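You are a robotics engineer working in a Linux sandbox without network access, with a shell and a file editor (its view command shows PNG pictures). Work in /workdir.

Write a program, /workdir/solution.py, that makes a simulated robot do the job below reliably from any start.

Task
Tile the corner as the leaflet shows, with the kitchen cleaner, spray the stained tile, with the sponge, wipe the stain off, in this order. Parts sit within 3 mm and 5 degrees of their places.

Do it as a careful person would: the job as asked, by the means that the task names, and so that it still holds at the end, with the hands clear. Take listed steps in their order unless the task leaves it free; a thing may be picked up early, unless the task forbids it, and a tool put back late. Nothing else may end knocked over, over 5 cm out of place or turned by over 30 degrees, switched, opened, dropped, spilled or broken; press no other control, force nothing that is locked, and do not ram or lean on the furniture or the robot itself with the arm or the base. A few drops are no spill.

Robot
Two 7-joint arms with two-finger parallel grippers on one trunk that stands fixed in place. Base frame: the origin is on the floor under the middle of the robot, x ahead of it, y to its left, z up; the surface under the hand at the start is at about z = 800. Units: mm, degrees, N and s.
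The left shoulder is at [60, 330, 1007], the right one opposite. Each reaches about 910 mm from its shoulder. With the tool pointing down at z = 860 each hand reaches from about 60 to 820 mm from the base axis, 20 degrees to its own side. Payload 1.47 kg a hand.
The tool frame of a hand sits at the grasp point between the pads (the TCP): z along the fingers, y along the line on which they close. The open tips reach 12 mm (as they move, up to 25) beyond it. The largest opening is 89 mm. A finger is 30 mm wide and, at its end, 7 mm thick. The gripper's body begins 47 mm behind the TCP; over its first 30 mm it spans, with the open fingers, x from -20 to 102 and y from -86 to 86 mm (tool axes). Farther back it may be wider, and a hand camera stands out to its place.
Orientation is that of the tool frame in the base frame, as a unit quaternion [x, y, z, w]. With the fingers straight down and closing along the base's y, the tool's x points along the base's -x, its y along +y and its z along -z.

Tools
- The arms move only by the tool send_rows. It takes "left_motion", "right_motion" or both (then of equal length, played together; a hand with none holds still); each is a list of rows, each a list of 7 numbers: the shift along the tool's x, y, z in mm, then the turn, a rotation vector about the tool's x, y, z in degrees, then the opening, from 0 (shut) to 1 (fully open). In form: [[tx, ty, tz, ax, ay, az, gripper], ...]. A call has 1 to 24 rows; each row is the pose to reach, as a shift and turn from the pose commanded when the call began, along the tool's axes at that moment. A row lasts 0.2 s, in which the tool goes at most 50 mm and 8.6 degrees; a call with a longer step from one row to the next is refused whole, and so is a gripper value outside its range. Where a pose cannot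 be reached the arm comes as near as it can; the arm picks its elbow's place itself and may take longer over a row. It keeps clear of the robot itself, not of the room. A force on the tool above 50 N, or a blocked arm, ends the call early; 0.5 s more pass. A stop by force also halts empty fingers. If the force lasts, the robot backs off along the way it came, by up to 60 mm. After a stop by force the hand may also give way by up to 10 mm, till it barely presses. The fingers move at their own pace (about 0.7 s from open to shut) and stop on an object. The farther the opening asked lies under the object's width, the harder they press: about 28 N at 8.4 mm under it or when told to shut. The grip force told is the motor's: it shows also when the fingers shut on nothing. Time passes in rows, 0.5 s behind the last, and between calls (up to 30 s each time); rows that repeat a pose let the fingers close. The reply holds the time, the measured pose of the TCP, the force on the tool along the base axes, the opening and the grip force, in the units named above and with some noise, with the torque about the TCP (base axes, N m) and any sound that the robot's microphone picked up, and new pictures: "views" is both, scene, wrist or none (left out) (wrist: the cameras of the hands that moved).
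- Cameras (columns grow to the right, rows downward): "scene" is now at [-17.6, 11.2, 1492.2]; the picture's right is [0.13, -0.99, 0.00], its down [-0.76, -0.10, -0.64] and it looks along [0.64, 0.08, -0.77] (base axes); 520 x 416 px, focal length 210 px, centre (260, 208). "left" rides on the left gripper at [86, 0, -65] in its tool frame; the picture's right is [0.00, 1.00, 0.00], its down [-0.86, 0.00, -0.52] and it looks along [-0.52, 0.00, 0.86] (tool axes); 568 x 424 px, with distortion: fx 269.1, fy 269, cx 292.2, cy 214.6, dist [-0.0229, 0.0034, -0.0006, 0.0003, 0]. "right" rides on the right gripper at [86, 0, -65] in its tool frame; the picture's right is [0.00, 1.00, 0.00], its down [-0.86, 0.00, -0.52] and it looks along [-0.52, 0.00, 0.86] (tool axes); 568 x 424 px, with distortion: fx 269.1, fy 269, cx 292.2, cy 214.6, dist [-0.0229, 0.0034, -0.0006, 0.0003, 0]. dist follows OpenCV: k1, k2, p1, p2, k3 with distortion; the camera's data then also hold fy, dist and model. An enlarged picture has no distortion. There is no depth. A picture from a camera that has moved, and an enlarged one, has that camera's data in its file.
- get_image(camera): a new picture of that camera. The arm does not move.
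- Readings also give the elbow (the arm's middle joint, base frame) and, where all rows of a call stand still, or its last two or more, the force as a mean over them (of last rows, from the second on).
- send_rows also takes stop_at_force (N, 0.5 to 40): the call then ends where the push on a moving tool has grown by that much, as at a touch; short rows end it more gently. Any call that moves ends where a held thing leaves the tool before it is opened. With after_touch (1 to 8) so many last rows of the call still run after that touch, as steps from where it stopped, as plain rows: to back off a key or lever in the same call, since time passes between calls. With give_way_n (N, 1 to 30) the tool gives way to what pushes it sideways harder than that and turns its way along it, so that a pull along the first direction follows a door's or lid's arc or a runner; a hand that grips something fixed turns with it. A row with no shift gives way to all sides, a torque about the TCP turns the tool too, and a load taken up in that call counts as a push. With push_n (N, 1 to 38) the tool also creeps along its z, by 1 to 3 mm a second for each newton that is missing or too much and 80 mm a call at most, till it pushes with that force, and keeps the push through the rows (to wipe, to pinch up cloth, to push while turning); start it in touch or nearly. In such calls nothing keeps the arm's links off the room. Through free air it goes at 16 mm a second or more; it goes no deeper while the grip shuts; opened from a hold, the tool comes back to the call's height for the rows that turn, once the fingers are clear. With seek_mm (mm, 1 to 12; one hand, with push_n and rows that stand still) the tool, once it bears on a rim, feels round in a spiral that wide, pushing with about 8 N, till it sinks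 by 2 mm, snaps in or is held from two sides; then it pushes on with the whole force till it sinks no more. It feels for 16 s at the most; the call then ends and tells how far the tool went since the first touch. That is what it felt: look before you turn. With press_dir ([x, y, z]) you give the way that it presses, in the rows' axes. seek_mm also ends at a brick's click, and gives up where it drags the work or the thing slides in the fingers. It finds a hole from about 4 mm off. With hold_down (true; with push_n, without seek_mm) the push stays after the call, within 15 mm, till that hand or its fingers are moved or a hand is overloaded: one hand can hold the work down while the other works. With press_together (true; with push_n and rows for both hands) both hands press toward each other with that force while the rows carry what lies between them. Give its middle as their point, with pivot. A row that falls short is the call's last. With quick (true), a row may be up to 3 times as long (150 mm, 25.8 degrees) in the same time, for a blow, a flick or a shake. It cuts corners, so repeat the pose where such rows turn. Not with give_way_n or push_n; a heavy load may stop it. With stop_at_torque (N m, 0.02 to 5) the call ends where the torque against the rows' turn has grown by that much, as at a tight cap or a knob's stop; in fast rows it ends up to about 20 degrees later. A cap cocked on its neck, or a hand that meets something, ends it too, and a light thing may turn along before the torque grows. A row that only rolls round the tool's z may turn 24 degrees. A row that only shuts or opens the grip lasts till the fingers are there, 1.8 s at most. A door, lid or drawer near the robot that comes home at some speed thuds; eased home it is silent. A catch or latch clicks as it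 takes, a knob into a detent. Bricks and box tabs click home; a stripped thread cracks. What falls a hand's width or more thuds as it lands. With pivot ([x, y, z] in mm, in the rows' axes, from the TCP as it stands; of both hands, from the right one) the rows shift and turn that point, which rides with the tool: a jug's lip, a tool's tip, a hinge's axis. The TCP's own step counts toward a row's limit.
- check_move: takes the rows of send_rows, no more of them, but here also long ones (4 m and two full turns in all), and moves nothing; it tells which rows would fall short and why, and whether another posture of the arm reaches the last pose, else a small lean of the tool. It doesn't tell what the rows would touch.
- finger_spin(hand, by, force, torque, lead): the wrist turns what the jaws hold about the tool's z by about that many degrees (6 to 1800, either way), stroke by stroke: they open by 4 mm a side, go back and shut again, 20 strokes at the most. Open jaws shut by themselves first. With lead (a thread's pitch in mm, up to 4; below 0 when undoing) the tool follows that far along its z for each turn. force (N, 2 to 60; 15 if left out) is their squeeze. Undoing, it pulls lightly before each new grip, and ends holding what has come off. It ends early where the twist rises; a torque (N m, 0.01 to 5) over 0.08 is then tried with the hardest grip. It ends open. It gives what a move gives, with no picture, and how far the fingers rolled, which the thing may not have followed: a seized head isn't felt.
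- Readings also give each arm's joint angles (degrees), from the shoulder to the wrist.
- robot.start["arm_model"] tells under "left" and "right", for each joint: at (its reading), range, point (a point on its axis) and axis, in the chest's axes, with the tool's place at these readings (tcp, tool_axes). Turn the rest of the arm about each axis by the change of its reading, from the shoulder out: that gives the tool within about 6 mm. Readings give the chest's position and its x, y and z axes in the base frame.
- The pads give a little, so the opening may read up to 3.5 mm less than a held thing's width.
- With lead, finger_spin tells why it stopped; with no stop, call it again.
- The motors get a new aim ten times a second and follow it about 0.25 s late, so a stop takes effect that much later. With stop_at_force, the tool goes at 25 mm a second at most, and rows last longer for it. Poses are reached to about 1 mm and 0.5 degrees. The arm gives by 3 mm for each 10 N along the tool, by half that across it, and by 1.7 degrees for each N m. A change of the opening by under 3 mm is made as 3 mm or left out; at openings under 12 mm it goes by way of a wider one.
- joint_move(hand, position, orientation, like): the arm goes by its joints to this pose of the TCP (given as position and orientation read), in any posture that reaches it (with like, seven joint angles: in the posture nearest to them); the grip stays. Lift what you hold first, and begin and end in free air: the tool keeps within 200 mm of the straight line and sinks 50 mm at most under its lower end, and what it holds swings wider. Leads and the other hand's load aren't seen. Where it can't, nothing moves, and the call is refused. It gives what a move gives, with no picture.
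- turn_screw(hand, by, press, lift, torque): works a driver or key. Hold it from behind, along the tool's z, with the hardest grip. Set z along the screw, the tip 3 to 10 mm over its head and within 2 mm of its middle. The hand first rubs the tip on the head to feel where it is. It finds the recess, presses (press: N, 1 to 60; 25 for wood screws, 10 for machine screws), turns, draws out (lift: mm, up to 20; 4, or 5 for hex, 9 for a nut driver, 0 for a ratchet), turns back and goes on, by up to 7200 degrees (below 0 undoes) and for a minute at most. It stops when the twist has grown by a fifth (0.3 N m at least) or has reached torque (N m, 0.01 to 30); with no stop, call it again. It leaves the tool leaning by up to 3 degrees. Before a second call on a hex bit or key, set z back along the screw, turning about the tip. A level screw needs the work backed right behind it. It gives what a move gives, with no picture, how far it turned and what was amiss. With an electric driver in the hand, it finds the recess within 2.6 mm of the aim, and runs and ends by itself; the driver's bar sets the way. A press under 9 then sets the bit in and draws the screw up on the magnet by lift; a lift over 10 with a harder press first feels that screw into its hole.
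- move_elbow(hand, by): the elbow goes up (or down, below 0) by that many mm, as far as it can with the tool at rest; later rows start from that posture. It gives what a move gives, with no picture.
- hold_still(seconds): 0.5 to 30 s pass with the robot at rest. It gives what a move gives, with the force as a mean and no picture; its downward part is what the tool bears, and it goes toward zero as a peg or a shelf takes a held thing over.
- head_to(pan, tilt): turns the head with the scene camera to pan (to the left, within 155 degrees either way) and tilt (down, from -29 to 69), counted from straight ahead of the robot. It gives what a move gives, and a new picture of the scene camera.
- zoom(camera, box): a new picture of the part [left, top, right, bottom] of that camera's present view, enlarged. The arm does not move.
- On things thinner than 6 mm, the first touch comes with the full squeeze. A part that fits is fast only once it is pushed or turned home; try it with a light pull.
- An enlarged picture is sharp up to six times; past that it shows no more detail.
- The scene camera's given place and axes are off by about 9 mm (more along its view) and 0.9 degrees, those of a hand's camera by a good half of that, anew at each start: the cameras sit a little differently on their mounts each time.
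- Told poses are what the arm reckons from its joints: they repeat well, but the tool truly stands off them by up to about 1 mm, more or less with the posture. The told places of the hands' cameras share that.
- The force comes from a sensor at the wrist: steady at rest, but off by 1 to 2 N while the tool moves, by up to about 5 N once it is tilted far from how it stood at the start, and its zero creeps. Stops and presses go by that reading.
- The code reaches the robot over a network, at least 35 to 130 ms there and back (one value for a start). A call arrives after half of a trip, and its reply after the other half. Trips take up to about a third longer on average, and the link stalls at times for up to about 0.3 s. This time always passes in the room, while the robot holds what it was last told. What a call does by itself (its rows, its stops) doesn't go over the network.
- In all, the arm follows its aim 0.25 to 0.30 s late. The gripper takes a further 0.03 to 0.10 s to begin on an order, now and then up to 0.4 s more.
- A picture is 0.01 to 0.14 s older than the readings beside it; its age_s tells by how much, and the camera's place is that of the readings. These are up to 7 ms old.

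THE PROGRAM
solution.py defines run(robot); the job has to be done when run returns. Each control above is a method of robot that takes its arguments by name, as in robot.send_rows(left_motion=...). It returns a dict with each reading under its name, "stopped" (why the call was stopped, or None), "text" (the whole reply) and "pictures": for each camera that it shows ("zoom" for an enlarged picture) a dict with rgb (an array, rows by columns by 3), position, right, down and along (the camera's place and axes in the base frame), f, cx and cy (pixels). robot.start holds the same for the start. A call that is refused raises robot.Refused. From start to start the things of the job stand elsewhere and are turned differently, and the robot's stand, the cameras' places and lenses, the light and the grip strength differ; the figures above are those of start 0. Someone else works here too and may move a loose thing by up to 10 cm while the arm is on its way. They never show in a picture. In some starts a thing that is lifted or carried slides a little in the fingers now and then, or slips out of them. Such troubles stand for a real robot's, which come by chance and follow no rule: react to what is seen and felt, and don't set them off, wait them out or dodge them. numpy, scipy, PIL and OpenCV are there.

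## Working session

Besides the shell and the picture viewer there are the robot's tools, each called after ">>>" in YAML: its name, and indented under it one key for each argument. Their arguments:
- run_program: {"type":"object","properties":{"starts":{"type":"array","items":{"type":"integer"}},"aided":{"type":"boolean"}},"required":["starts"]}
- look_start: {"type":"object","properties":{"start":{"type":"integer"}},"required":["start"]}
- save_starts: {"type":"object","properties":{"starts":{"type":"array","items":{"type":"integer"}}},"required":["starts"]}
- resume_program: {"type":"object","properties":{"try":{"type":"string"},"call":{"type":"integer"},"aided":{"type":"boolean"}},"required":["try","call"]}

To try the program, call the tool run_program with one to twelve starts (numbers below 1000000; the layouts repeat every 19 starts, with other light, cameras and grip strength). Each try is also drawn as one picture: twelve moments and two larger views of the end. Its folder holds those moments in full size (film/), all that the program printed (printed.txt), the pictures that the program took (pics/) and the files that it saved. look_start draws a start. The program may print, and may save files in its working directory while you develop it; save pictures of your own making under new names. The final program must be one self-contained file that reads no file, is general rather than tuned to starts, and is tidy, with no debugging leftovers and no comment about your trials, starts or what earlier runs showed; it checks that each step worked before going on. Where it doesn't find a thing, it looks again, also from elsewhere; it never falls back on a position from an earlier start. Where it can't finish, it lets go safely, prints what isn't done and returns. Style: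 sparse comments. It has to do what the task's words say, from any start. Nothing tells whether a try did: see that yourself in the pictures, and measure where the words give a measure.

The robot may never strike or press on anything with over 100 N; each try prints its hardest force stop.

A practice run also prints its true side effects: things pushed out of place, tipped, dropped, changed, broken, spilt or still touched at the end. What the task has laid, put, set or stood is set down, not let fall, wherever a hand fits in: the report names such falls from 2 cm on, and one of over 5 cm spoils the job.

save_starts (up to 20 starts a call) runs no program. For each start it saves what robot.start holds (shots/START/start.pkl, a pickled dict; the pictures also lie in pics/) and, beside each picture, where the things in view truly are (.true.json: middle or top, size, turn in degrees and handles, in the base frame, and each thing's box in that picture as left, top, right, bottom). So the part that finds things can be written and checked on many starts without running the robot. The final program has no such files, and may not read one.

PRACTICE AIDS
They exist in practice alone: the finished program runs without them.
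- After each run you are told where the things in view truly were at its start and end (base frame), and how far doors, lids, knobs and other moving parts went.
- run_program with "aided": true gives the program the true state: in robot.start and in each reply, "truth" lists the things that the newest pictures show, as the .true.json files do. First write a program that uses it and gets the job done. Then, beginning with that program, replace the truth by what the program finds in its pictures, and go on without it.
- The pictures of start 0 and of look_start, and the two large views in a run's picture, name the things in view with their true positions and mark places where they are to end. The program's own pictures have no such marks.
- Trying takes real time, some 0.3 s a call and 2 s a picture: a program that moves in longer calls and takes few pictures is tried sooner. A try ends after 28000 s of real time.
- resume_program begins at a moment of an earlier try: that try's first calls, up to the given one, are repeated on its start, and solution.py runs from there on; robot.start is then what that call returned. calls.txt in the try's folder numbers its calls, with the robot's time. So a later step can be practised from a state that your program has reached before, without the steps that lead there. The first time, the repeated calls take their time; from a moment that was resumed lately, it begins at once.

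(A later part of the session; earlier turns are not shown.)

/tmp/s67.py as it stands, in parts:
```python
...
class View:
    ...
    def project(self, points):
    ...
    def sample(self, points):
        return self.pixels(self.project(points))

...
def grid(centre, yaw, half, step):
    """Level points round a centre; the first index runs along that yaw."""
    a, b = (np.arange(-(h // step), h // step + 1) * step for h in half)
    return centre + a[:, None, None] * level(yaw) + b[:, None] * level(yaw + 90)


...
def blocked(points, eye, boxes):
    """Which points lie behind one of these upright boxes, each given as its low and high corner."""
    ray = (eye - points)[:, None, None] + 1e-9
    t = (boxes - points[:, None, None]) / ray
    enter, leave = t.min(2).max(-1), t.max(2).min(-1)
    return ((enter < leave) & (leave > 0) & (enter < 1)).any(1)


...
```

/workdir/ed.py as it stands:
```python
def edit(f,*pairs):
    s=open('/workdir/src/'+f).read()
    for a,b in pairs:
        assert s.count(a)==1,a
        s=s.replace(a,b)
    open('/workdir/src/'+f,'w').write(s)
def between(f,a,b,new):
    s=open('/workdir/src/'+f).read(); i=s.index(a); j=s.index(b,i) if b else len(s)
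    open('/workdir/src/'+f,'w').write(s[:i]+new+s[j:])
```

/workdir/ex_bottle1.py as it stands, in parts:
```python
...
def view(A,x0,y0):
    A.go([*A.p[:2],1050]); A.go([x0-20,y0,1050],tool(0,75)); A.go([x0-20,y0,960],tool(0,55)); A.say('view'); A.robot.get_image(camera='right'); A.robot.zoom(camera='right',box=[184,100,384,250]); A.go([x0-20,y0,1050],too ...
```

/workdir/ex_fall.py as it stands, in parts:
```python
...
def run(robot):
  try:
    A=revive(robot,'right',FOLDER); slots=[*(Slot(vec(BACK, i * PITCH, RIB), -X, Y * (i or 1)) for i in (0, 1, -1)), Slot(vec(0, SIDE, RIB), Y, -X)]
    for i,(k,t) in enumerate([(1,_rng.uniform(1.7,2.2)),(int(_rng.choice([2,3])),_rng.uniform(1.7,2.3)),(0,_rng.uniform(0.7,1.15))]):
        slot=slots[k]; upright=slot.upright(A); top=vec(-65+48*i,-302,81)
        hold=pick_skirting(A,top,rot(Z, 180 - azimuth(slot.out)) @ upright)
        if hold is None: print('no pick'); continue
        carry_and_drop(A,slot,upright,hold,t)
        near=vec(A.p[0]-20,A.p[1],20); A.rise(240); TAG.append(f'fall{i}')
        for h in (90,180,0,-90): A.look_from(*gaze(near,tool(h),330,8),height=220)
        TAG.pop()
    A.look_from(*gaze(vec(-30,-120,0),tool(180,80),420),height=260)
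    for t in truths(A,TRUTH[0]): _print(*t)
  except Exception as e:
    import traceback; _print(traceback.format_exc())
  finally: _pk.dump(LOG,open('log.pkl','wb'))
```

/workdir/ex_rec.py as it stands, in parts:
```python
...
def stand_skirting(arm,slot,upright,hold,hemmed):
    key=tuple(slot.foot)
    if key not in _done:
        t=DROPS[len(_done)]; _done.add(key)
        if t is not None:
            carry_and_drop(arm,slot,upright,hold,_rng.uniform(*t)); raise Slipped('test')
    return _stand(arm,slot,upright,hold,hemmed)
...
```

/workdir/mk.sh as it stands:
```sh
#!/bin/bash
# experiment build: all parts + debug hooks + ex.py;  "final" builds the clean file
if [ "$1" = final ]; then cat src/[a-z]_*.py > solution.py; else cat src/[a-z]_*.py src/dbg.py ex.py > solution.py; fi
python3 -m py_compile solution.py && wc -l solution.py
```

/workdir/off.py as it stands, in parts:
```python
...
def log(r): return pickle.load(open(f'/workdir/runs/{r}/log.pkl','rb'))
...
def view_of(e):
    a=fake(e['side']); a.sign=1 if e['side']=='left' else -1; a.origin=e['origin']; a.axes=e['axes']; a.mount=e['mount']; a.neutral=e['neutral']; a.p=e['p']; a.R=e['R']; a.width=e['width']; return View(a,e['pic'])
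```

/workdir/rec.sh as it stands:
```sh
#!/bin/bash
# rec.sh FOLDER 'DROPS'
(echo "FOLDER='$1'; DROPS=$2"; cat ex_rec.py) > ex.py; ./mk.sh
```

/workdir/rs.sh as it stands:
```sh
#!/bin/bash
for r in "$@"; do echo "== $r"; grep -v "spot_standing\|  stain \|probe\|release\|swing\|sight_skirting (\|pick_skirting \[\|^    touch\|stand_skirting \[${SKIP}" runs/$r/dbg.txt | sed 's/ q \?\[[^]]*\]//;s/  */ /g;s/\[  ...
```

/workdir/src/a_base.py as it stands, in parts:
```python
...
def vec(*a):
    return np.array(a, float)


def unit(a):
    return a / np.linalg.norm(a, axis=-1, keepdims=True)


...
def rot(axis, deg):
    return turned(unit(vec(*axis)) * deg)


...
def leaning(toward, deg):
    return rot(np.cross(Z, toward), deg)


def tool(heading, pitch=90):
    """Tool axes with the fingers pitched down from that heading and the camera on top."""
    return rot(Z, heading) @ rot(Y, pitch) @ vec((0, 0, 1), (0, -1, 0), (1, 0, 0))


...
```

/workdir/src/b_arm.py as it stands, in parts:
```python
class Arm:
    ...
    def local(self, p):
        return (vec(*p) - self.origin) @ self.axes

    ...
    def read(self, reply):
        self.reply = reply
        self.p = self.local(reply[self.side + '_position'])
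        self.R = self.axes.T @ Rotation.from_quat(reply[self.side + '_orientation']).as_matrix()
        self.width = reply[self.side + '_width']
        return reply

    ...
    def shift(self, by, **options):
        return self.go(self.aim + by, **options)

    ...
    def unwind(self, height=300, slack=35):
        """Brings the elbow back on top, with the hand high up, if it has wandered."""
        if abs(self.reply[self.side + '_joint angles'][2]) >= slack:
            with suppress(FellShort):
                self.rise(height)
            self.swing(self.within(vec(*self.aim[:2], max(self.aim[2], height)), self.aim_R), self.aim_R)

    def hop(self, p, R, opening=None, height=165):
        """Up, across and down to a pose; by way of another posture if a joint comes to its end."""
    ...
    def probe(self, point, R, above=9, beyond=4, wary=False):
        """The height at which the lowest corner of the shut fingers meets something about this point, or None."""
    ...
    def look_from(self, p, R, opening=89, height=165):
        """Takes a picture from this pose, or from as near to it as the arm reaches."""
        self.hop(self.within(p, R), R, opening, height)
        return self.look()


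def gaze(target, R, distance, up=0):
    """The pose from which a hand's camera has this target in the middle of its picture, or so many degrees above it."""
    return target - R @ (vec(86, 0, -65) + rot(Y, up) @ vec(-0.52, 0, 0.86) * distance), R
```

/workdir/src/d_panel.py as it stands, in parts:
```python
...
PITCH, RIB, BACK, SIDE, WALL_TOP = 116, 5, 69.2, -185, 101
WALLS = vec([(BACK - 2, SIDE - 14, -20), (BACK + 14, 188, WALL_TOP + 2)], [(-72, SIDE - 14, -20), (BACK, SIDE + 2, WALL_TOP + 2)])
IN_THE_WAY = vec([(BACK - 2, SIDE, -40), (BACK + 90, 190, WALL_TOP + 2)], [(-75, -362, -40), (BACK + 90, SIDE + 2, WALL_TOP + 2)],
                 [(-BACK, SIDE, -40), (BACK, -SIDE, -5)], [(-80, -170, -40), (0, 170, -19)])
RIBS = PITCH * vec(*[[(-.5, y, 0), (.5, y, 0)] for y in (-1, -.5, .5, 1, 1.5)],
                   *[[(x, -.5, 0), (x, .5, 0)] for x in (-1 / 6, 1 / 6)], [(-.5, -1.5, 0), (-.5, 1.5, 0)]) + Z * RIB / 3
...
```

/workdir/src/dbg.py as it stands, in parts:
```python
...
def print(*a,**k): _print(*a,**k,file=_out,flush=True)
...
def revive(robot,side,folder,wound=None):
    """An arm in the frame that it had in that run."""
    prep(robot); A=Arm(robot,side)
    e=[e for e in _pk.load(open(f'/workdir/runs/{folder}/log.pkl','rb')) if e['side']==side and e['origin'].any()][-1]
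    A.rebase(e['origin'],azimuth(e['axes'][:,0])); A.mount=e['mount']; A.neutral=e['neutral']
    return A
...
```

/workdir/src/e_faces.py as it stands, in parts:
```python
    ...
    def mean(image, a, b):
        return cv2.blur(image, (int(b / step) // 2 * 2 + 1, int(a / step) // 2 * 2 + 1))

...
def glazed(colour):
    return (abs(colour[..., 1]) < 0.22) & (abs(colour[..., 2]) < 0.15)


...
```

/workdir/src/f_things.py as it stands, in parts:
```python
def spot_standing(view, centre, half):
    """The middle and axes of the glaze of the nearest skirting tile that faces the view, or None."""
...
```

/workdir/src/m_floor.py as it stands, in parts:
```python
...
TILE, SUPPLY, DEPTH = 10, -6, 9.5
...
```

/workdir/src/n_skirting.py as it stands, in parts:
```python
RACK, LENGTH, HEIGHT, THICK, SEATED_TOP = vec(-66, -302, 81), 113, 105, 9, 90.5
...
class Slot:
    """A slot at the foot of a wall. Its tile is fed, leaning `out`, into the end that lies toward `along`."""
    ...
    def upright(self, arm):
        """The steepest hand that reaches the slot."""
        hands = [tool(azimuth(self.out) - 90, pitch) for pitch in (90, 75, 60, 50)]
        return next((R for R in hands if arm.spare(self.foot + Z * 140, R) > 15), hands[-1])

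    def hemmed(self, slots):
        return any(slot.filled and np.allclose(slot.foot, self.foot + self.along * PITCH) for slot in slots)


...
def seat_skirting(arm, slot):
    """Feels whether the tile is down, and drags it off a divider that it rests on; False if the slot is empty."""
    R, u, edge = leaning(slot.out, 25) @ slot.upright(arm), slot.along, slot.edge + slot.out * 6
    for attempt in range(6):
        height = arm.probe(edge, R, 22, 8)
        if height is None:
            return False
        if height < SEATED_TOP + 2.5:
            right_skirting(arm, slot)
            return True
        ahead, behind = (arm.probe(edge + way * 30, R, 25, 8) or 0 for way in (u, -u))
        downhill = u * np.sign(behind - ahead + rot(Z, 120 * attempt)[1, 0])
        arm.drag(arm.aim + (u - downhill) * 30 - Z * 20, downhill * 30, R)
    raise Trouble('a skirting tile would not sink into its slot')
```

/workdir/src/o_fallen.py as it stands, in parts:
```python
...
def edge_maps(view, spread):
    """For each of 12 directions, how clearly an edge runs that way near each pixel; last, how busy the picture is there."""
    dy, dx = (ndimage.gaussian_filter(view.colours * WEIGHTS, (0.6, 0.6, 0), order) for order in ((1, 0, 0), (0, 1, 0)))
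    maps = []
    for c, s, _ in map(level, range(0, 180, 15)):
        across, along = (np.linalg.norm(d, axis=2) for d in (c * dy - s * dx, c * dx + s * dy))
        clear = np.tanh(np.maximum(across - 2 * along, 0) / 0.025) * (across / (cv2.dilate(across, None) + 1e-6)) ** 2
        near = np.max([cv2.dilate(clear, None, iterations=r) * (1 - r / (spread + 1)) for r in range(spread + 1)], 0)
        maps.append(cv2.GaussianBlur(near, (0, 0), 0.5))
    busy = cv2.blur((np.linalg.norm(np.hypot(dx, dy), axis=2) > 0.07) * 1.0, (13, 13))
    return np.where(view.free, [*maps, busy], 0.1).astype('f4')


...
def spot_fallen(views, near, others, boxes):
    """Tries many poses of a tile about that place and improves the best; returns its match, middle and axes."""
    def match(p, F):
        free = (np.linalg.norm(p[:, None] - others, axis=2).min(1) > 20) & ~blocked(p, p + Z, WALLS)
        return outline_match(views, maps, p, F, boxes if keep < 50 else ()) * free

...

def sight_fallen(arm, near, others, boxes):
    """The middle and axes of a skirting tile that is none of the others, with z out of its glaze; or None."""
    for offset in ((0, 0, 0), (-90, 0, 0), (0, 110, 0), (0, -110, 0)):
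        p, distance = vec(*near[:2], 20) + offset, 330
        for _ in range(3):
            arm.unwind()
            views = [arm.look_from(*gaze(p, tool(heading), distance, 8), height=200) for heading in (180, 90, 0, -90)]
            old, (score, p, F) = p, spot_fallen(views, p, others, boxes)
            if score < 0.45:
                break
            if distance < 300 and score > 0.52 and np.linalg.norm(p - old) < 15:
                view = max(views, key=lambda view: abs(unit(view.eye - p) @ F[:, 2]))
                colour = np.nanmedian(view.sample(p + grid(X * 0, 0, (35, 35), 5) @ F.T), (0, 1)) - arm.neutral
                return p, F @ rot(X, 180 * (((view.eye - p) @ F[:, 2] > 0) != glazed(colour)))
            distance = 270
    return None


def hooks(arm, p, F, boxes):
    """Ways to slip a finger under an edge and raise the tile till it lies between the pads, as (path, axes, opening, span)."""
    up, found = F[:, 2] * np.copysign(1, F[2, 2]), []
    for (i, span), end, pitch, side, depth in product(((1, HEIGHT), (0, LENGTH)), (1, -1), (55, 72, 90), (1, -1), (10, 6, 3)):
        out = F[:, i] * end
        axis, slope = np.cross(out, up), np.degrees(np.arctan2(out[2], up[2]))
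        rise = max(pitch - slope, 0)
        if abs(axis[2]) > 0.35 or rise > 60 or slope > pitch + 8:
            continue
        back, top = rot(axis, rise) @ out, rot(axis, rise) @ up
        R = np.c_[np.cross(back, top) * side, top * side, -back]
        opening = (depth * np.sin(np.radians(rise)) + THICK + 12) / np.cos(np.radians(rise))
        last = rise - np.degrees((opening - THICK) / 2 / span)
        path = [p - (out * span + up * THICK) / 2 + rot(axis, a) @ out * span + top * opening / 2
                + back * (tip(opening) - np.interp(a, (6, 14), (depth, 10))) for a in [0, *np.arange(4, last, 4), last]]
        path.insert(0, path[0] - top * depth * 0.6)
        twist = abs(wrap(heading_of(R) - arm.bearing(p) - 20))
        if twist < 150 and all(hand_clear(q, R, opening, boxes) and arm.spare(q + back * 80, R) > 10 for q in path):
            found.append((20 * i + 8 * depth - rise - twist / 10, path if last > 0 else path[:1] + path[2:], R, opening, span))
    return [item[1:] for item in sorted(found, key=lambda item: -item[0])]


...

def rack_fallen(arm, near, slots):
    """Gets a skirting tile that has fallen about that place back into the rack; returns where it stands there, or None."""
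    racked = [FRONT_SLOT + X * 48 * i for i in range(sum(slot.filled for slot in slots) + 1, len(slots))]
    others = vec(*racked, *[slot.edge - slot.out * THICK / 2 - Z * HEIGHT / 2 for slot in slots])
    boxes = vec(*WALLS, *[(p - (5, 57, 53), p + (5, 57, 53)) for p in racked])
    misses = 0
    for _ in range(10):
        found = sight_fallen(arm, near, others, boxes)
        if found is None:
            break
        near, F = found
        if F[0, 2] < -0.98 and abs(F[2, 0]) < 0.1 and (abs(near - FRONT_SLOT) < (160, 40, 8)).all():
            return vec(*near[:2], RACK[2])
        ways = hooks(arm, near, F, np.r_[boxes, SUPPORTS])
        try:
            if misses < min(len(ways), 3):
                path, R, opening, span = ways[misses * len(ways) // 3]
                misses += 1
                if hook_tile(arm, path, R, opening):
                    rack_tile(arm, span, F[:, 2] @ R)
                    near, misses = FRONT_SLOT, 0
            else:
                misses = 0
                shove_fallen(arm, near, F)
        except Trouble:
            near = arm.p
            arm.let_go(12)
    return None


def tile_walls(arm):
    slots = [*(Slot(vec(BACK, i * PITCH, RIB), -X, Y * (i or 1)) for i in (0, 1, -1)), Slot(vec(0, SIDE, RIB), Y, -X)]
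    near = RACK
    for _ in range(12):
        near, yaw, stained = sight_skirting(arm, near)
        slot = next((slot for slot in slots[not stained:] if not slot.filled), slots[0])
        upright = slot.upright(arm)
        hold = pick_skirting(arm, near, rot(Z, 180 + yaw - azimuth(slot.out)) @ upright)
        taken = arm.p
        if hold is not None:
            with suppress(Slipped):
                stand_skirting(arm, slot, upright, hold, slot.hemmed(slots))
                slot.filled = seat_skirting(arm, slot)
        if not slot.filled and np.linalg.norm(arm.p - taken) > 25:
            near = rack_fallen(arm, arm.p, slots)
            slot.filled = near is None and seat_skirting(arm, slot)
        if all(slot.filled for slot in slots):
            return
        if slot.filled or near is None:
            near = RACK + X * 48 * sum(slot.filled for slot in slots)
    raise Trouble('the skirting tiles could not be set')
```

```bash
cd /workdir && cat > t_fallen.py <<'E'
exec(open('/workdir/off.py').read())
for f in ('m_floor','n_skirting','o_fallen'): exec(open(f'/workdir/src/{f}.py').read())
np.set_printoptions(precision=0)
SL=[*(Slot(vec(BACK, i * PITCH, RIB), -X, Y * (i or 1)) for i in (0, 1, -1)), Slot(vec(0, SIDE, RIB), Y, -X)]
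SEATS=[s.edge - s.out * THICK / 2 - Z * HEIGHT / 2 for s in SL]
def one(job):
        r,i=job; L=log(r); E=L[i:i+4]; V=[view_of(e) for e in E]; a=V[0].arm
        T={}
        for e in E:
            for t in e['truth']:
                if t['name'] in('skirting tile','stained tile'): T[tuple(np.round(a.local(t['centre'])))]=t
        near=np.mean([v.p for v in V],0)
        rack=sorted([vec(*k) for k in T if abs(k[1]+302)<15 and abs(k[2]-28)<3],key=lambda p:p[0])
        loose=[k for k in T if not any(np.linalg.norm(k-q)<10 for q in rack+SEATS)]
        if not loose: loose,rack=[tuple(q) for q in rack[:1]],rack[1:]
        boxes=vec(*WALLS,*[(k-(5,57,53),k+(5,57,53)) for k in rack])
        t0=time.time(); m,c,F=spot_fallen(V,near,vec(*rack,*SEATS),boxes)
        d=min([np.linalg.norm(c-k) for k in loose],default=999)
        return f"{r} {i:3} {'ok ' if d<6 else 'BAD'} {m:.2f} {c} slope {np.degrees(np.arccos(abs(F[2,2]))):.0f} lz {abs(F[2,0]):.1f} err {d:.1f} away {min([np.linalg.norm((near-k)[:2]) for k in loose],default=999):.0f}"
import multiprocessing as mp
jobs=[]
for r in sys.argv[1:]:
    I=[i for i,e in enumerate(log(r)) if e['tag'].startswith('fall') or e['tag']=='sight_fallen']
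    jobs+=[(r,i) for i in I[::4]]
for o in mp.Pool(2).map(one,jobs): print(o)
E
nproc
python3 - <<'E'
from ed import *
edit('o_fallen.py',("""    return np.where(view.free, [*maps, busy], 0.1).astype('f4')""","""    return np.where(view.free, [*maps, busy], 0.1).astype('f4')"""),
("""    maps = []
    for c, s, _ in""","""    joints, maps = np.zeros(view.free.shape, 'u1'), []
    for a, b in RIBS + Z * 7:
        cv2.polylines(joints, [view.project(np.linspace(a, b, 9)).astype('i4')], False, 1, 7)
    for c, s, _ in"""),
("""** 2
        near =""","""** 2 * (1 - 0.7 * joints)
        near ="""))
E
time python3 t_fallen.py 100_start296 097_start301 098_start301 099_start301
```

```text
2
100_start296   1 ok  0.51 [ 2. 10. 62.] slope 90 lz 0.0 err 0.4 away 22
100_start296   5 ok  0.50 [ 2. 10. 63.] slope 89 lz 0.0 err 1.5 away 1
100_start296   9 ok  0.52 [ -66. -309.   27.] slope 90 lz 0.0 err 1.1 away 8
100_start296  13 ok  0.53 [ -66. -309.   28.] slope 89 lz 0.0 err 0.8 away 1
100_start296  19 ok  0.43 [ -18. -302.   27.] slope 90 lz 0.0 err 2.3 away 51
100_start296  23 BAD 0.50 [ 100. -100.   18.] slope 90 lz 0.0 err 235.6 away 187
100_start296  27 BAD 0.53 [ 100. -101.   15.] slope 90 lz 0.0 err 235.3 away 191
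100_start296  31 ok  0.47 [ -19. -303.   28.] slope 89 lz 0.0 err 1.4 away 102
100_start296  35 BAD 0.53 [ 100. -134.   17.] slope 90 lz 0.0 err 207.6 away 185
100_start296  39 BAD 0.52 [ 89. -68.  16.] slope 87 lz 0.1 err 259.4 away 302
100_start296  43 BAD 0.40 [ -15. -181.   65.] slope 85 lz 1.0 err 128.5 away 161
100_start296  47 BAD 0.50 [ 89. -64.  20.] slope 87 lz 0.1 err 262.8 away 299
100_start296  51 BAD 0.50 [ 100. -128.   25.] slope 90 lz 0.0 err 212.0 away 193
100_start296  55 ok  0.49 [ -18. -304.   28.] slope 90 lz 0.0 err 0.7 away 59
100_start296  59 ok  0.50 [ -18. -303.   29.] slope 90 lz 0.0 err 0.9 away 1
100_start296  63 ok  0.50 [ -18. -304.   28.] slope 89 lz 0.0 err 0.5 away 1
100_start296  69 ok  0.46 [ -12. -285.   55.] slope 88 lz 1.0 err 3.6 away 125
100_start296  73 BAD 0.52 [ 100. -134.   24.] slope 90 lz 0.0 err 192.0 away 171
100_start296  77 BAD 0.51 [ 89. -68.  21.] slope 87 lz 0.1 err 243.9 away 283
100_start296  81 ok  0.50 [ -10. -287.   54.] slope 90 lz 1.0 err 1.6 away 148
100_start296  85 ok  0.55 [ -11. -287.   55.] slope 90 lz 1.0 err 1.3 away 2
100_start296  89 ok  0.55 [ -65. -310.   28.] slope 90 lz 0.0 err 0.9 away 8
100_start296  93 ok  0.55 [ -65. -309.   27.] slope 90 lz 0.0 err 1.7 away 1
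100_start296 100 ok  0.47 [  30. -302.   27.] slope 90 lz 0.0 err 1.5 away 26
100_start296 104 ok  0.52 [  30. -302.   27.] slope 90 lz 0.0 err 1.4 away 1
100_start296 108 ok  0.49 [  30. -303.   27.] slope 90 lz 0.0 err 1.1 away 1
100_start296 112 BAD 0.46 [ -14. -178.   19.] slope 85 lz 1.0 err 132.7 away 97
100_start296 116 BAD 0.48 [  57. -117.   57.] slope 79 lz 0.0 err 190.3 away 132
100_start296 120 BAD 0.43 [  85. -114.   24.] slope 88 lz 0.0 err 196.5 away 190
100_start296 124 BAD 0.42 [  63. -116.   58.] slope 89 lz 0.0 err 192.8 away 136
100_start296 128 BAD 0.39 [  55. -113.   61.] slope 77 lz 0.1 err 194.2 away 189
100_start296 132 BAD 0.53 [89. 65. 16.] slope 87 lz 0.1 err 373.4 away 300
100_start296 136 ok  0.47 [  30. -302.   27.] slope 90 lz 0.0 err 1.6 away 85
100_start296 140 ok  0.50 [  30. -302.   28.] slope 90 lz 0.0 err 0.6 away 0
100_start296 144 ok  0.47 [  30. -303.   28.] slope 89 lz 0.0 err 0.5 away 1
097_start301   0 ok  0.51 [  4. 117.  61.] slope 89 lz 0.0 err 1.9 away 110
097_start301   4 ok  0.56 [ -77. -116.    8.] slope 29 lz 0.0 err 3.8 away 86
097_start301   8 ok  0.50 [ -77. -116.    6.] slope 29 lz 0.0 err 2.6 away 169
098_start301   0 ok  0.56 [-73.  69.   3.] slope 33 lz 0.0 err 4.2 away 34
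098_start301   4 ok  0.51 [  -5. -120.   66.] slope 89 lz 1.0 err 1.2 away 16
098_start301   8 ok  0.41 [  -6. -121.   65.] slope 88 lz 1.0 err 3.1 away 166
099_start301   0 ok  0.59 [-83.  11.   1.] slope 29 lz 0.0 err 2.0 away 35
099_start301   4 ok  0.53 [-83.  10.   2.] slope 27 lz 0.0 err 0.9 away 23
099_start301   8 ok  0.58 [  52. -257.   42.] slope 64 lz 0.1 err 0.7 away 64
real	5m34.423s
user	9m33.002s
sys	0m24.887s
```

```bash
cd /workdir && python3 - <<'E'
from ed import *
edit('o_fallen.py',
("""    joints, maps = np.zeros(view.free.shape, 'u1'), []
    for a, b in RIBS + Z * 7:
        cv2.polylines(joints, [view.project(np.linspace(a, b, 9)).astype('i4')], False, 1, 7)
    for c, s, _ in""","""    maps = []
    for c, s, _ in"""),
("""** 2 * (1 - 0.7 * joints)
        near =""","""** 2
        near ="""),
("""> 20) & ~blocked(p, p + Z, WALLS)""","""> 22) & ~blocked(p, p + Z, vec(IN_THE_WAY[0], WALLS[1]))"""),
("""    others = vec(*racked, *[slot.edge - slot.out * THICK / 2 - Z * HEIGHT / 2 for slot in slots])
""","""    others = vec(*racked, *[slot.edge - Z * HEIGHT / 2 for slot in slots], *[(0, i * PITCH, TILE) for i in (-1, 0, 1)])
"""))
between('o_fallen.py','def sight_fallen','def hooks','''def sight_fallen(arm, near, others, boxes):
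    """The middle and axes of a skirting tile that is none of the others, with z out of its glaze; or None."""
    best, found = 0.46, None
    for offset in ((0, 0, 0), (-90, 0, 0), (0, 110, 0), (0, -110, 0)):
        p = vec(*near[:2], 20) + offset
        for distance in (330, 270, 270):
            arm.unwind()
            views = [arm.look_from(*gaze(p, tool(heading), distance, 8), height=200) for heading in (180, 90, 0, -90)]
            old, (score, p, F) = p, spot_fallen(views, p, others, boxes)
            steady = distance < 300 and np.linalg.norm(p - old) < 15
            if steady and score > best:
                view = max(views, key=lambda view: abs(unit(view.eye - p) @ F[:, 2]))
                colour = np.nanmedian(view.sample(p + grid(np.zeros(3), 0, (35, 35), 5) @ F.T), (0, 1)) - arm.neutral
                best, found = score, (p, F @ rot(X, 180 * (((view.eye - p) @ F[:, 2] > 0) != glazed(colour))))
            if steady or score < 0.4:
                break
        if best > 0.52:
            break
    return found


''')
s=open('t_fallen.py').read()
s=s.replace("vec(*rack,*SEATS)","vec(*rack,*[s.edge-Z*HEIGHT/2 for s in SL],*[(0,i*PITCH,TILE) for i in (-1,0,1)])").replace("for i in I[::4]]","for i in I[::4] if r[:3]!='100' or i in (1,5,19,23,35,39,43,51,69,73,77,112,116,124,132)]")
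open('t_fallen.py','w').write(s)
E
time python3 t_fallen.py 100_start296 097_start301 098_start301 099_start301
```

```text
100_start296   1 ok  0.59 [ 2. 10. 63.] slope 90 lz 0.0 err 0.9 away 22
100_start296   5 ok  0.55 [ 2. 10. 64.] slope 90 lz 0.0 err 1.6 away 1
100_start296  19 ok  0.45 [ -17. -304.   26.] slope 90 lz 0.0 err 2.0 away 51
100_start296  23 BAD 0.46 [31.  0.  8.] slope 0 lz 0.0 err 309.1 away 187
100_start296  35 BAD 0.47 [31. -0.  7.] slope 1 lz 0.0 err 308.6 away 185
100_start296  39 BAD 0.50 [32.  1. 11.] slope 6 lz 0.0 err 309.5 away 302
100_start296  43 BAD 0.49 [31. -3. 14.] slope 1 lz 0.0 err 305.6 away 161
100_start296  51 BAD 0.48 [31. -2. 12.] slope 1 lz 0.0 err 306.7 away 193
100_start296  69 BAD 0.48 [31. -2. 12.] slope 2 lz 0.0 err 292.2 away 125
100_start296  73 BAD 0.47 [32. -2. 12.] slope 2 lz 0.0 err 292.5 away 171
100_start296  77 BAD 0.50 [31. -1. 10.] slope 4 lz 0.0 err 293.5 away 283
100_start296 112 BAD 0.43 [ -16. -182.   22.] slope 90 lz 0.0 err 129.8 away 97
100_start296 116 BAD 0.46 [  -8. -121.   30.] slope 6 lz 0.0 err 185.8 away 132
100_start296 124 BAD 0.47 [32. -2.  9.] slope 5 lz 0.0 err 301.3 away 136
100_start296 132 BAD 0.52 [32. -1. 12.] slope 6 lz 0.0 err 302.4 away 300
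097_start301   0 ok  0.55 [  4. 116.  62.] slope 90 lz 0.0 err 1.4 away 110
097_start301   4 ok  0.61 [ -76. -116.    8.] slope 29 lz 0.0 err 4.0 away 86
097_start301   8 ok  0.54 [ -78. -116.    6.] slope 29 lz 0.0 err 2.2 away 169
098_start301   0 ok  0.62 [-74.  70.   2.] slope 33 lz 0.0 err 4.5 away 34
098_start301   4 ok  0.56 [  -5. -120.   67.] slope 89 lz 1.0 err 1.1 away 16
098_start301   8 BAD 0.45 [ -17. -180.   20.] slope 85 lz 0.1 err 77.4 away 166
099_start301   0 ok  0.65 [-81.  11.   5.] slope 26 lz 0.0 err 2.9 away 35
099_start301   4 ok  0.58 [ -10. -127.   62.] slope 90 lz 0.0 err 1.7 away 23
099_start301   8 ok  0.58 [  52. -257.   42.] slope 64 lz 0.1 err 0.4 away 64
real	2m28.133s
user	4m36.700s
sys	0m12.784s
```

```bash
cd /workdir && python3 - <<'E'
from ed import *
edit('o_fallen.py',
("""    busy = cv2.blur((np.linalg.norm(np.hypot(dx, dy), axis=2) > 0.07) * 1.0, (13, 13))""",
"""    busy = cv2.blur((np.linalg.norm(np.hypot(dx, dy), axis=2) > 0.09) * 3.0, (15, 15)).clip(0, 1)"""))
E
time python3 t_fallen.py 100_start296 097_start301 098_start301 099_start301
```

```text
100_start296   1 ok  0.56 [ 2. 10. 61.] slope 90 lz 0.0 err 0.9 away 22
100_start296   5 ok  0.53 [ 1. 10. 59.] slope 89 lz 0.0 err 2.8 away 1
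100_start296  19 BAD 0.39 [  19. -199.   51.] slope 86 lz 0.0 err 113.5 away 51
100_start296  23 BAD 0.39 [  -7. -116.   31.] slope 10 lz 0.2 err 188.2 away 187
100_start296  35 BAD 0.41 [  -6. -115.   31.] slope 2 lz 0.0 err 189.8 away 185
100_start296  39 BAD 0.42 [  -5. -105.   30.] slope 2 lz 0.0 err 199.4 away 302
100_start296  43 BAD 0.41 [   2. -118.   32.] slope 11 lz 0.2 err 187.4 away 161
100_start296  51 BAD 0.40 [  -7. -117.   31.] slope 12 lz 0.0 err 187.4 away 193
100_start296  69 BAD 0.42 [  -6. -119.   32.] slope 9 lz 0.1 err 170.6 away 125
100_start296  73 BAD 0.39 [32. -3. 15.] slope 7 lz 0.0 err 290.8 away 171
100_start296  77 BAD 0.43 [  -5. -105.   30.] slope 2 lz 0.0 err 184.2 away 283
100_start296 112 BAD 0.45 [ -21. -182.   26.] slope 90 lz 1.0 err 131.1 away 97
100_start296 116 BAD 0.43 [  -9. -182.   64.] slope 90 lz 0.1 err 132.6 away 132
100_start296 124 BAD 0.42 [  -4. -120.   32.] slope 9 lz 0.1 err 186.1 away 136
100_start296 132 BAD 0.41 [32. -1. 13.] slope 6 lz 0.0 err 302.5 away 300
097_start301   0 ok  0.55 [  4. 117.  61.] slope 89 lz 0.0 err 1.9 away 110
097_start301   4 ok  0.59 [ -79. -117.    3.] slope 31 lz 0.0 err 1.7 away 86
097_start301   8 ok  0.52 [ -78. -116.    6.] slope 30 lz 0.0 err 2.3 away 169
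098_start301   0 ok  0.62 [-73.  70.   2.] slope 33 lz 0.0 err 4.3 away 34
098_start301   4 ok  0.54 [  -5. -119.   66.] slope 90 lz 1.0 err 1.1 away 16
098_start301   8 ok  0.44 [  -6. -119.   66.] slope 89 lz 1.0 err 1.7 away 166
099_start301   0 ok  0.64 [-81.  11.   6.] slope 28 lz 0.0 err 3.9 away 35
099_start301   4 ok  0.55 [-82.  10.   5.] slope 28 lz 0.0 err 2.8 away 23
099_start301   8 ok  0.57 [  52. -257.   43.] slope 64 lz 0.1 err 0.7 away 64
real	2m41.127s
user	5m1.022s
sys	0m13.040s
```

```bash
cd /workdir && python3 - <<'E'
from ed import *
edit('o_fallen.py',("        if best > 0.52:","        if best > 0.51:"),
("""        taken = arm.p
        if hold is not None:
            with suppress(Slipped):
                stand_skirting(arm, slot, upright, hold, slot.hemmed(slots))
                slot.filled = seat_skirting(arm, slot)
        if not slot.filled and np.linalg.norm(arm.p - taken) > 25:
            near = rack_fallen(arm, arm.p, slots)
""","""        if hold is None:
            continue
        with suppress(Slipped):
            stand_skirting(arm, slot, upright, hold, slot.hemmed(slots))
            slot.filled = seat_skirting(arm, slot)
        lost = arm.p
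        if not (slot.filled or in_rack(arm, near)):
            near = rack_fallen(arm, lost, slots)
"""),
("""def rack_fallen(""","""def in_rack(arm, top):
    \"\"\"Whether a tile stands down in the rack with its top edge about there.\"\"\"
    found = spot_standing(arm.look_from(top + vec(-50, 0, 64), tool(180)), top, (30, 80))
    return found is not None and (abs(found[0] + Z * HEIGHT / 2 - top) < (15, 40, 4)).all()


def rack_fallen("""))
E
echo "_trace('in_rack')" >> src/dbg.py
cat > ex.py <<'E'
def run(robot):
    A=revive(robot,'right','091_start296'); slots=[*(Slot(vec(BACK, i * PITCH, RIB), -X, Y * (i or 1)) for i in (0, 1, -1)), Slot(vec(0, SIDE, RIB), Y, -X)]
    for slot in slots:
        R=leaning(slot.out, 25) @ slot.upright(A); A.hop(slot.edge+Z*80+slot.out*30,R,0,200); o=[]
        for d in (4.5,6,7.5,9):
            h=A.probe(slot.edge+slot.out*d,R,22,8); o.append((d,h and round(h,1),A.force.round(0).tolist() if h is None else '')); A.shift(Z*25)
        _print(slot.foot,o)
E
./mk.sh
```

```text
1861 solution.py
```

>>> resume_program:
  try: "091_start296"
  call: 290

```text
start 296: the program ran to its end; ended at 692 s after 67 calls; force stops 0; side effects: none; picture: runs/101_start296/film.png
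truly, at the start (base frame, mm): white floor tile middle [285.0, 285.0, 824.0], turned 0.0 degrees; white floor tile middle [258.0, 155.0, 824.0], turned -90.0 degrees; white floor tile middle [258.0, -139.0, 824.0], turned -90.0 degrees; white floor tile middle [258.0, -286.0, 824.0], turned -90.0 degrees; grey floor tile middle [432.0, 265.0, 824.0], turned 0.0 degrees; grey floor tile middle [432.0, 335.0, 824.0], turned 0.0 degrees; grey floor tile middle [258.0, 8.0, 824.0], turned -90.0 degrees; skirting tile middle [479.0, -286.0, 863.0], turned -90.0 degrees; stained tile middle [335.0, -286.0, 863.0], turned -90.0 degrees; skirting tile middle [383.0, -286.0, 863.0], turned -90.0 degrees; skirting tile middle [431.0, -286.0, 863.0], turned -90.0 degrees; kitchen cleaner middle [821.0, -425.0, 935.0], turned -46.0 degrees; sponge middle [630.0, -310.0, 816.0]; corner panel middle [406.0, 10.0, 873.0], turned -90.0 degrees; tiling board middle [355.0, -10.0, 816.0], turned -90.0 degrees; blue nozzle middle [728.0, 23.0, 1068.0], turned to 0.0 degrees (shut 0.0, open 90.0)
truly, at the end (base frame, mm): white floor tile middle [400.0, 161.0, 840.0], turned 180.0 degrees; white floor tile middle [400.0, 103.0, 840.0], turned 180.0 degrees; white floor tile middle [400.0, -129.0, 840.0], turned 0.0 degrees; white floor tile middle [400.0, -71.0, 840.0], turned 0.0 degrees; grey floor tile middle [439.0, 16.0, 840.0], turned -90.0 degrees; grey floor tile middle [400.0, 16.0, 840.0], turned -90.0 degrees; grey floor tile middle [361.0, 16.0, 840.0], turned -90.0 degrees; skirting tile middle [479.0, -286.0, 863.0], turned -90.0 degrees; stained tile middle [335.0, -286.0, 863.0], turned -90.0 degrees; skirting tile middle [383.0, -286.0, 863.0], turned -90.0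 degrees; skirting tile middle [431.0, -286.0, 863.0], turned -90.0 degrees; kitchen cleaner middle [821.0, -425.0, 935.0], turned -46.0 degrees; sponge middle [630.0, -310.0, 816.0]; corner panel middle [406.0, 10.0, 873.0], turned -90.0 degrees; tiling board middle [355.0, -10.0, 816.0], turned -90.0 degrees; plastic tray middle [710.0, -90.0, 826.0], turned -90.0 degrees
truly, parts that move: blue nozzle turns from 0 (shut) to 90 (open) degrees: 0 at the start, 0 to 0 on the way, 0 at the end; blue trigger turns from 0 (shut) to 30 (open) degrees: -0 at the start, -0 to -0 on the way, -0 at the end
[69.2  0.   5. ] [(4.5, np.float64(86.2), ''), (6, np.float64(85.7), ''), (7.5, None, [-0.0, 0.0, 1.0]), (9, None, [-0.0, 0.0, 0.0])]
[ 69.2 116.    5. ] [(4.5, np.float64(86.3), ''), (6, None, [-0.0, 0.0, 0.0]), (7.5, None, [0.0, 0.0, 0.0]), (9, None, [0.0, 0.0, 0.0])]
[  69.2 -116.     5. ] [(4.5, np.float64(85.6), ''), (6, np.float64(85.3), ''), (7.5, None, [-1.0, 0.0, 0.0]), (9, None, [-0.0, 0.0, 0.0])]
[   0. -185.    5.] [(4.5, np.float64(85.9), ''), (6, np.float64(85.4), ''), (7.5, None, [-0.0, -0.0, 0.0]), (9, None, [-0.0, 0.0, 0.0])]
```

```bash
cd /workdir && python3 - <<'E'
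from ed import *
edit('n_skirting.py',("slot.edge + slot.out * 6","slot.edge + slot.out * 8"))
E
./rec.sh 091_start296 '[(1.5,2.0),(1.1,1.6),(1.2,1.6),(1.0,1.3)]'
```

```text
1882 solution.py
```

>>> resume_program:
  try: "091_start296"
  call: 290
  aided: true

```text
start 296: the program ran to its end; ended at 2099 s after 603 calls; force stops 0; side effects: none; picture: runs/102_start296/film.png
truly, at the start (base frame, mm): white floor tile middle [285.0, 285.0, 824.0], turned 0.0 degrees; white floor tile middle [258.0, 155.0, 824.0], turned -90.0 degrees; white floor tile middle [258.0, -139.0, 824.0], turned -90.0 degrees; white floor tile middle [258.0, -286.0, 824.0], turned -90.0 degrees; grey floor tile middle [432.0, 265.0, 824.0], turned 0.0 degrees; grey floor tile middle [432.0, 335.0, 824.0], turned 0.0 degrees; grey floor tile middle [258.0, 8.0, 824.0], turned -90.0 degrees; skirting tile middle [479.0, -286.0, 863.0], turned -90.0 degrees; stained tile middle [335.0, -286.0, 863.0], turned -90.0 degrees; skirting tile middle [383.0, -286.0, 863.0], turned -90.0 degrees; skirting tile middle [431.0, -286.0, 863.0], turned -90.0 degrees; kitchen cleaner middle [821.0, -425.0, 935.0], turned -46.0 degrees; sponge middle [630.0, -310.0, 816.0]; corner panel middle [406.0, 10.0, 873.0], turned -90.0 degrees; tiling board middle [355.0, -10.0, 816.0], turned -90.0 degrees; blue nozzle middle [728.0, 23.0, 1068.0], turned to 0.0 degrees (shut 0.0, open 90.0)
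truly, at the end (base frame, mm): white floor tile middle [420.0, 451.0, 840.0], turned 178.0 degrees; white floor tile middle [418.0, 393.0, 840.0], turned 178.0 degrees; white floor tile middle [411.0, 161.0, 840.0], turned -2.0 degrees; white floor tile middle [413.0, 219.0, 840.0], turned -2.0 degrees; grey floor tile middle [454.0, 305.0, 840.0], turned -92.0 degrees; grey floor tile middle [416.0, 306.0, 840.0], turned -92.0 degrees; grey floor tile middle [377.0, 307.0, 840.0], turned -92.0 degrees; skirting tile middle [485.0, 2.0, 863.0], turned -92.0 degrees; stained tile middle [480.0, 304.0, 873.0], turned 88.0 degrees; skirting tile middle [288.0, -128.0, 812.0], turned 75.0 degrees; skirting tile middle [437.0, 4.0, 863.0], turned -92.0 degrees; kitchen cleaner middle [821.0, -425.0, 935.0], turned -46.0 degrees; corner panel middle [421.0, 300.0, 873.0], turned -92.0 degrees; tiling board middle [369.0, 282.0, 816.0], turned -92.0 degrees; measuring jug middle [675.0, 150.0, 872.0], turned 110.0 degrees; blue trigger middle [728.0, 24.0, 1032.0], turned to -0.0 degrees (shut 0.0, open 30.0)
truly, parts that move: blue nozzle turns from 0 (shut) to 90 (open) degrees: 0 at the start, 0 to 0 on the way, 0 at the end; blue trigger turns from 0 (shut) to 30 (open) degrees: -0 at the start, -0 to -0 on the way, -0 at the end; kitchen cleaner trigger turns from 0 (shut) to 20 (open) degrees: -0 at the start, -0 to -0 on the way, -0 at the end
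FAILED Trouble('a skirting tile would not sink into its slot')
```

```bash
cd /workdir && SKIP='\|spot_fallen' W=230 ./rs.sh 102_start296 | head -70
```

```text
== 102_start296
 DROP 1.88 [7.6 0.2 214.1] 90 [69.2 0. 5. ]
 in_rack False
 sight_fallen [-73.4 10.9 1.4] slope 149 face 0 long -90/-0 TRUE [-72.2 12.2 4.9] y-90.0 t120 #10
 hooks 6
 feel False 0.6 hook_tile True from [-33.5 11. 42.1] n11 dir [-3.1 0. -9.5] open 36 end [-84.5 10.4 84. ] w 9.1 t653.4
 rack_tile (105 [-0. 0.8 0.6]) [-66.1 -298.1 142.1] t676.5
 sight_fallen None near [-65.3 -302. 28.5] TRUE [-65.6 -312.8 27.9] y90.0 t180
 rack_fallen None
 seat_skirting False

 seat_skirting True
 DROP 1.15 [-11.7 -180.5 234.3] 90 [69.2 116. 5. ]
 in_rack False
 sight_fallen [-112.2 -432.1 -24.2] slope 171 face 94 long -99/-9 TRUE [-111.7 -433.8 -23.1] y81.0 t91 #57
 hooks 0
 shove_fallen [-111.5 -329.5 38.5] t1124.6
 sight_fallen [-112.2 -432.1 -25. ] slope 170 face 84 long 81/10 TRUE [-111.7 -433.8 -23.1] y81.0 t91 #65
 hooks 0
 shove_fallen [-112.8 -330.2 38.3] t1209.5
 sight_fallen [-112.4 -432.1 -23.6] slope 171 face 86 long -99/-9 TRUE [-111.7 -432.8 -23.1] y81.0 t91 #73
 hooks 0
 shove_fallen [-112.5 -329.9 38.8] t1297.1
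 sight_fallen [-111.9 -432.5 -23.8] slope 170 face 94 long 81/9 TRUE [-111.7 -432.8 -23.1] y81.0 t91 #81
 hooks 0
 shove_fallen [-112.5 -329.4 38.4] t1379.6
 sight_fallen [-112.4 -431.8 -24. ] slope 171 face 85 long 81/9 TRUE [-111.7 -432.8 -23.1] y81.0 t91 #89
 hooks 0
 shove_fallen [-112.6 -330.7 37.9] t1463.5
 sight_fallen [-112.4 -432.1 -23.2] slope 171 face 92 long -99/-9 TRUE [-111.7 -432.8 -23.1] y81.0 t91 #97
 hooks 0
 shove_fallen [-111.7 -329.1 38.4] t1547.8
 sight_fallen [-112.3 -431.8 -24.4] slope 171 face 86 long 81/9 TRUE [-111.7 -432.8 -23.1] y81.0 t91 #105
 hooks 0
 shove_fallen [-113.3 -330.5 37.3] t1631.6
 sight_fallen [-112.4 -434.9 -26.6] slope 169 face 91 long -99/-11 TRUE [-111.7 -432.8 -23.1] y81.0 t91 #113
 hooks 0
 shove_fallen [-112.1 -330.2 38.7] t1718.1
 sight_fallen [-111.9 -432.2 -23.8] slope 171 face 90 long -98/-9 TRUE [-111.7 -432.8 -23.1] y82.0 t91 #121
 hooks 0
 shove_fallen [-111.1 -330.3 38.1] t1800.5
 sight_fallen [-112. -431.6 -23.9] slope 171 face 86 long 81/9 TRUE [-111.7 -432.8 -23.1] y82.0 t91 #129
 hooks 0
 shove_fallen [-112.6 -330.1 37.6] t1884.9
 rack_fallen None
 seat_skirting RAISED Trouble('a skirting tile would not sink into its slot') [48.5 115.9 162.3] 2098.7
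Traceback (most recent call last):
 File "solution.py", line 1879, in run
 try: tile_walls(A); _print('TILED')
 ~~~~~~~~~~^^^
 File "solution.py", line 1389, in tile_walls
 slot.filled = near is None and seat_skirting(arm, slot)
 ~~~~~~~~~~~~~^^^^^^^^^^^
 File "solution.py", line 1765, in g
 try: r=f(*a,**k)
 ~^^^^^^^^
 File "solution.py", line 1161, in seat_skirting
 raise Trouble('a skirting tile would not sink into its slot')
<run_path>.Trouble: a skirting tile would not sink into its slot
```

```bash
cd /workdir && tail -62 runs/102_start296/dbg.txt | head -48 | cut -c1-200; grep -n "spot_fallen" runs/102_start296/dbg.txt | head -22 | cut -c1-150; tail -100 runs/102_start296/calls.txt | head -30
```

```text
  hooks 0
    touch True [-0.1  0.5 10.5] F[-0.4  0.5  0.8]
  shove_fallen [-111.7 -329.1   38.4] q[27,-49,-25,169,-22,59,112] t1547.8
   spot_fallen 0.69 [-112.1 -432.2  -22.7] slope 11 face -88 long -98/-11
   spot_fallen 0.70 [-112.3 -431.8  -24.4] slope 9 face -94 long 81/9
  sight_fallen [-112.3 -431.8  -24.4] slope 171 face 86 long 81/9 TRUE [-111.7 -432.8  -23.1] y81.0 t91 #105
  hooks 0
    touch True [-0.5 -0.9 11.5] F[-0.2  0.8  0.2]
  shove_fallen [-113.3 -330.5   37.3] q[33,-52,-32,169,-29,62,117] t1631.6
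   spot_fallen 0.69 [-112.3 -431.8  -23.8] slope 9 face -88 long 81/9
      swing right 1 2.3 q[-31,-39,0,123,0,96,60] t1666.9
   spot_fallen 0.68 [-112.4 -434.9  -26.6] slope 11 face -89 long -99/-11
  sight_fallen [-112.4 -434.9  -26.6] slope 169 face 91 long -99/-11 TRUE [-111.7 -432.8  -23.1] y81.0 t91 #113
  hooks 0
    touch True [-0.3 -0.8 13.5] F[0.  0.7 0.1]
  shove_fallen [-112.1 -330.2   38.7] q[-11,-47,16,170,14,57,83] t1718.1
   spot_fallen 0.71 [-112.2 -431.7  -22.9] slope 8 face -88 long -98/-8
   spot_fallen 0.68 [-111.9 -432.2  -23.8] slope 9 face -90 long -98/-9
  sight_fallen [-111.9 -432.2  -23.8] slope 171 face 90 long -98/-9 TRUE [-111.7 -432.8  -23.1] y82.0 t91 #121
  hooks 0
    touch True [ 0.3 -0.2 11.1] F[-0.3  0.9  0.4]
  shove_fallen [-111.1 -330.3   38.1] q[5,-46,-2,170,-2,56,95] t1800.5
   spot_fallen 0.68 [-111.8 -431.7  -23.4] slope 9 face -82 long -98/-9
   spot_fallen 0.68 [-112.  -431.6  -23.9] slope 9 face -94 long 81/9
  sight_fallen [-112.  -431.6  -23.9] slope 171 face 86 long 81/9 TRUE [-111.7 -432.8  -23.1] y82.0 t91 #129
  hooks 0
    touch True [-0.3 -0.3 11.3] F[ 0.1  0.9 -0.2]
  shove_fallen [-112.6 -330.1   37.6] q[18,-47,-15,170,-13,57,104] t1884.9
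 rack_fallen None
  probe 98.32 for [ 52.2 116.   90.5]
  probe None for [ 52.2 146.   90.5]
  probe 99.92 for [52.2 86.  90.5]
  probe 99.82 for [ 52.2 116.   90.5]
  probe None for [ 52.2 146.   90.5]
  probe 99.72 for [52.2 86.  90.5]
  probe 99.92 for [ 52.2 116.   90.5]
  probe None for [ 52.2 146.   90.5]
  probe 99.82 for [52.2 86.  90.5]
  probe 100.02 for [ 52.2 116.   90.5]
  probe None for [ 52.2 146.   90.5]
  probe 99.72 for [52.2 86.  90.5]
  probe 99.72 for [ 52.2 116.   90.5]
  probe None for [ 52.2 146.   90.5]
  probe 99.72 for [52.2 86.  90.5]
  probe 99.72 for [ 52.2 116.   90.5]
  probe None for [ 52.2 146.   90.5]
  probe 99.92 for [52.2 86.  90.5]
  seat_skirting RAISED Trouble('a skirting tile would not sink into its slot') [ 48.5 115.9 162.3] q [46, 15, 12, 99, -29, 56, -19] 2098.7
8:   spot_fallen 0.61 [-72.3  10.7   3.6] slope 30 face 175 long -90/3
9:   spot_fallen 0.62 [-73.4  10.9   1.4] slope 31 face -180 long -90/-0
15:   spot_fallen 0.36 [ -70.5 -386.3   26.1] slope 73 face -89 long -1/-4
16:   spot_fallen 0.37 [-243.8 -229.2   19.9] slope 99 face 180 long -90/1
17:   spot_fallen 0.38 [  -9.3 -121.    29.4] slope 16 face 131 long -95/11
18:   spot_fallen 0.38 [ -75.5 -412.4   42.8] slope 88 face 90 long 180/6
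40:   spot_fallen 0.40 [  -5.7 -120.9   31. ] slope 6 face 123 long 180/-3
41:   spot_fallen 0.39 [  -6.9 -116.1   31.1] slope 11 face 98 long 179/-2
42:   spot_fallen 0.40 [  -3.7 -120.4   33. ] slope 7 face 116 long 180/-3
43:   spot_fallen 0.41 [  -0.8 -116.3   32.3] slope 10 face -23 long 90/4
44:   spot_fallen 0.39 [-47.3 -65.6  78.5] slope 77 face -180 long -2/77
45:   spot_fallen 0.63 [-112.4 -435.   -24.4] slope 10 face -92 long -99/-10
46:   spot_fallen 0.68 [-112.2 -432.1  -24.2] slope 9 face -86 long -99/-9
51:   spot_fallen 0.71 [-112.6 -432.6  -23.1] slope 8 face -81 long -99/-8
52:   spot_fallen 0.69 [-112.2 -432.1  -25. ] slope 10 face -96 long 81/10
57:   spot_fallen 0.68 [-112.5 -432.2  -22.5] slope 9 face -94 long -99/-9
59:   spot_fallen 0.70 [-112.4 -432.1  -23.6] slope 9 face -94 long -99/-9
64:   spot_fallen 0.70 [-112.1 -432.2  -21.9] slope 9 face -86 long -99/-9
65:   spot_fallen 0.68 [-111.9 -432.5  -23.8] slope 10 face -86 long 81/9
70:   spot_fallen 0.69 [-112.8 -432.1  -23.5] slope 10 face -91 long 81/10
71:   spot_fallen 0.69 [-112.4 -431.8  -24. ] slope 9 face -95 long 81/9
76:   spot_fallen 0.71 [-112.2 -432.1  -24. ] slope 9 face -90 long 81/9
794 1883.3 s send_rows
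795 1884.9 s send_rows
796 1890.3 s send_rows
797 1891.8 s hold_still
798 1893.1 s send_rows
799 1893.9 s send_rows
800 1895.3 s send_rows
801 1896.5 s send_rows
802 1897.8 s send_rows
803 1899.0 s send_rows
804 1904.4 s send_rows
805 1906.0 s send_rows
806 1909.4 s send_rows
807 1910.8 s send_rows
808 1912.2 s send_rows
809 1913.5 s send_rows
810 1914.3 s send_rows
811 1917.5 s send_rows
812 1922.8 s send_rows
813 1924.6 s send_rows
814 1925.6 s send_rows
815 1928.9 s send_rows
816 1930.4 s send_rows
817 1931.8 s send_rows
818 1933.0 s send_rows
819 1934.0 s send_rows
820 1939.4 s send_rows
821 1941.0 s send_rows
822 1944.2 s send_rows
823 1945.6 s send_rows
```

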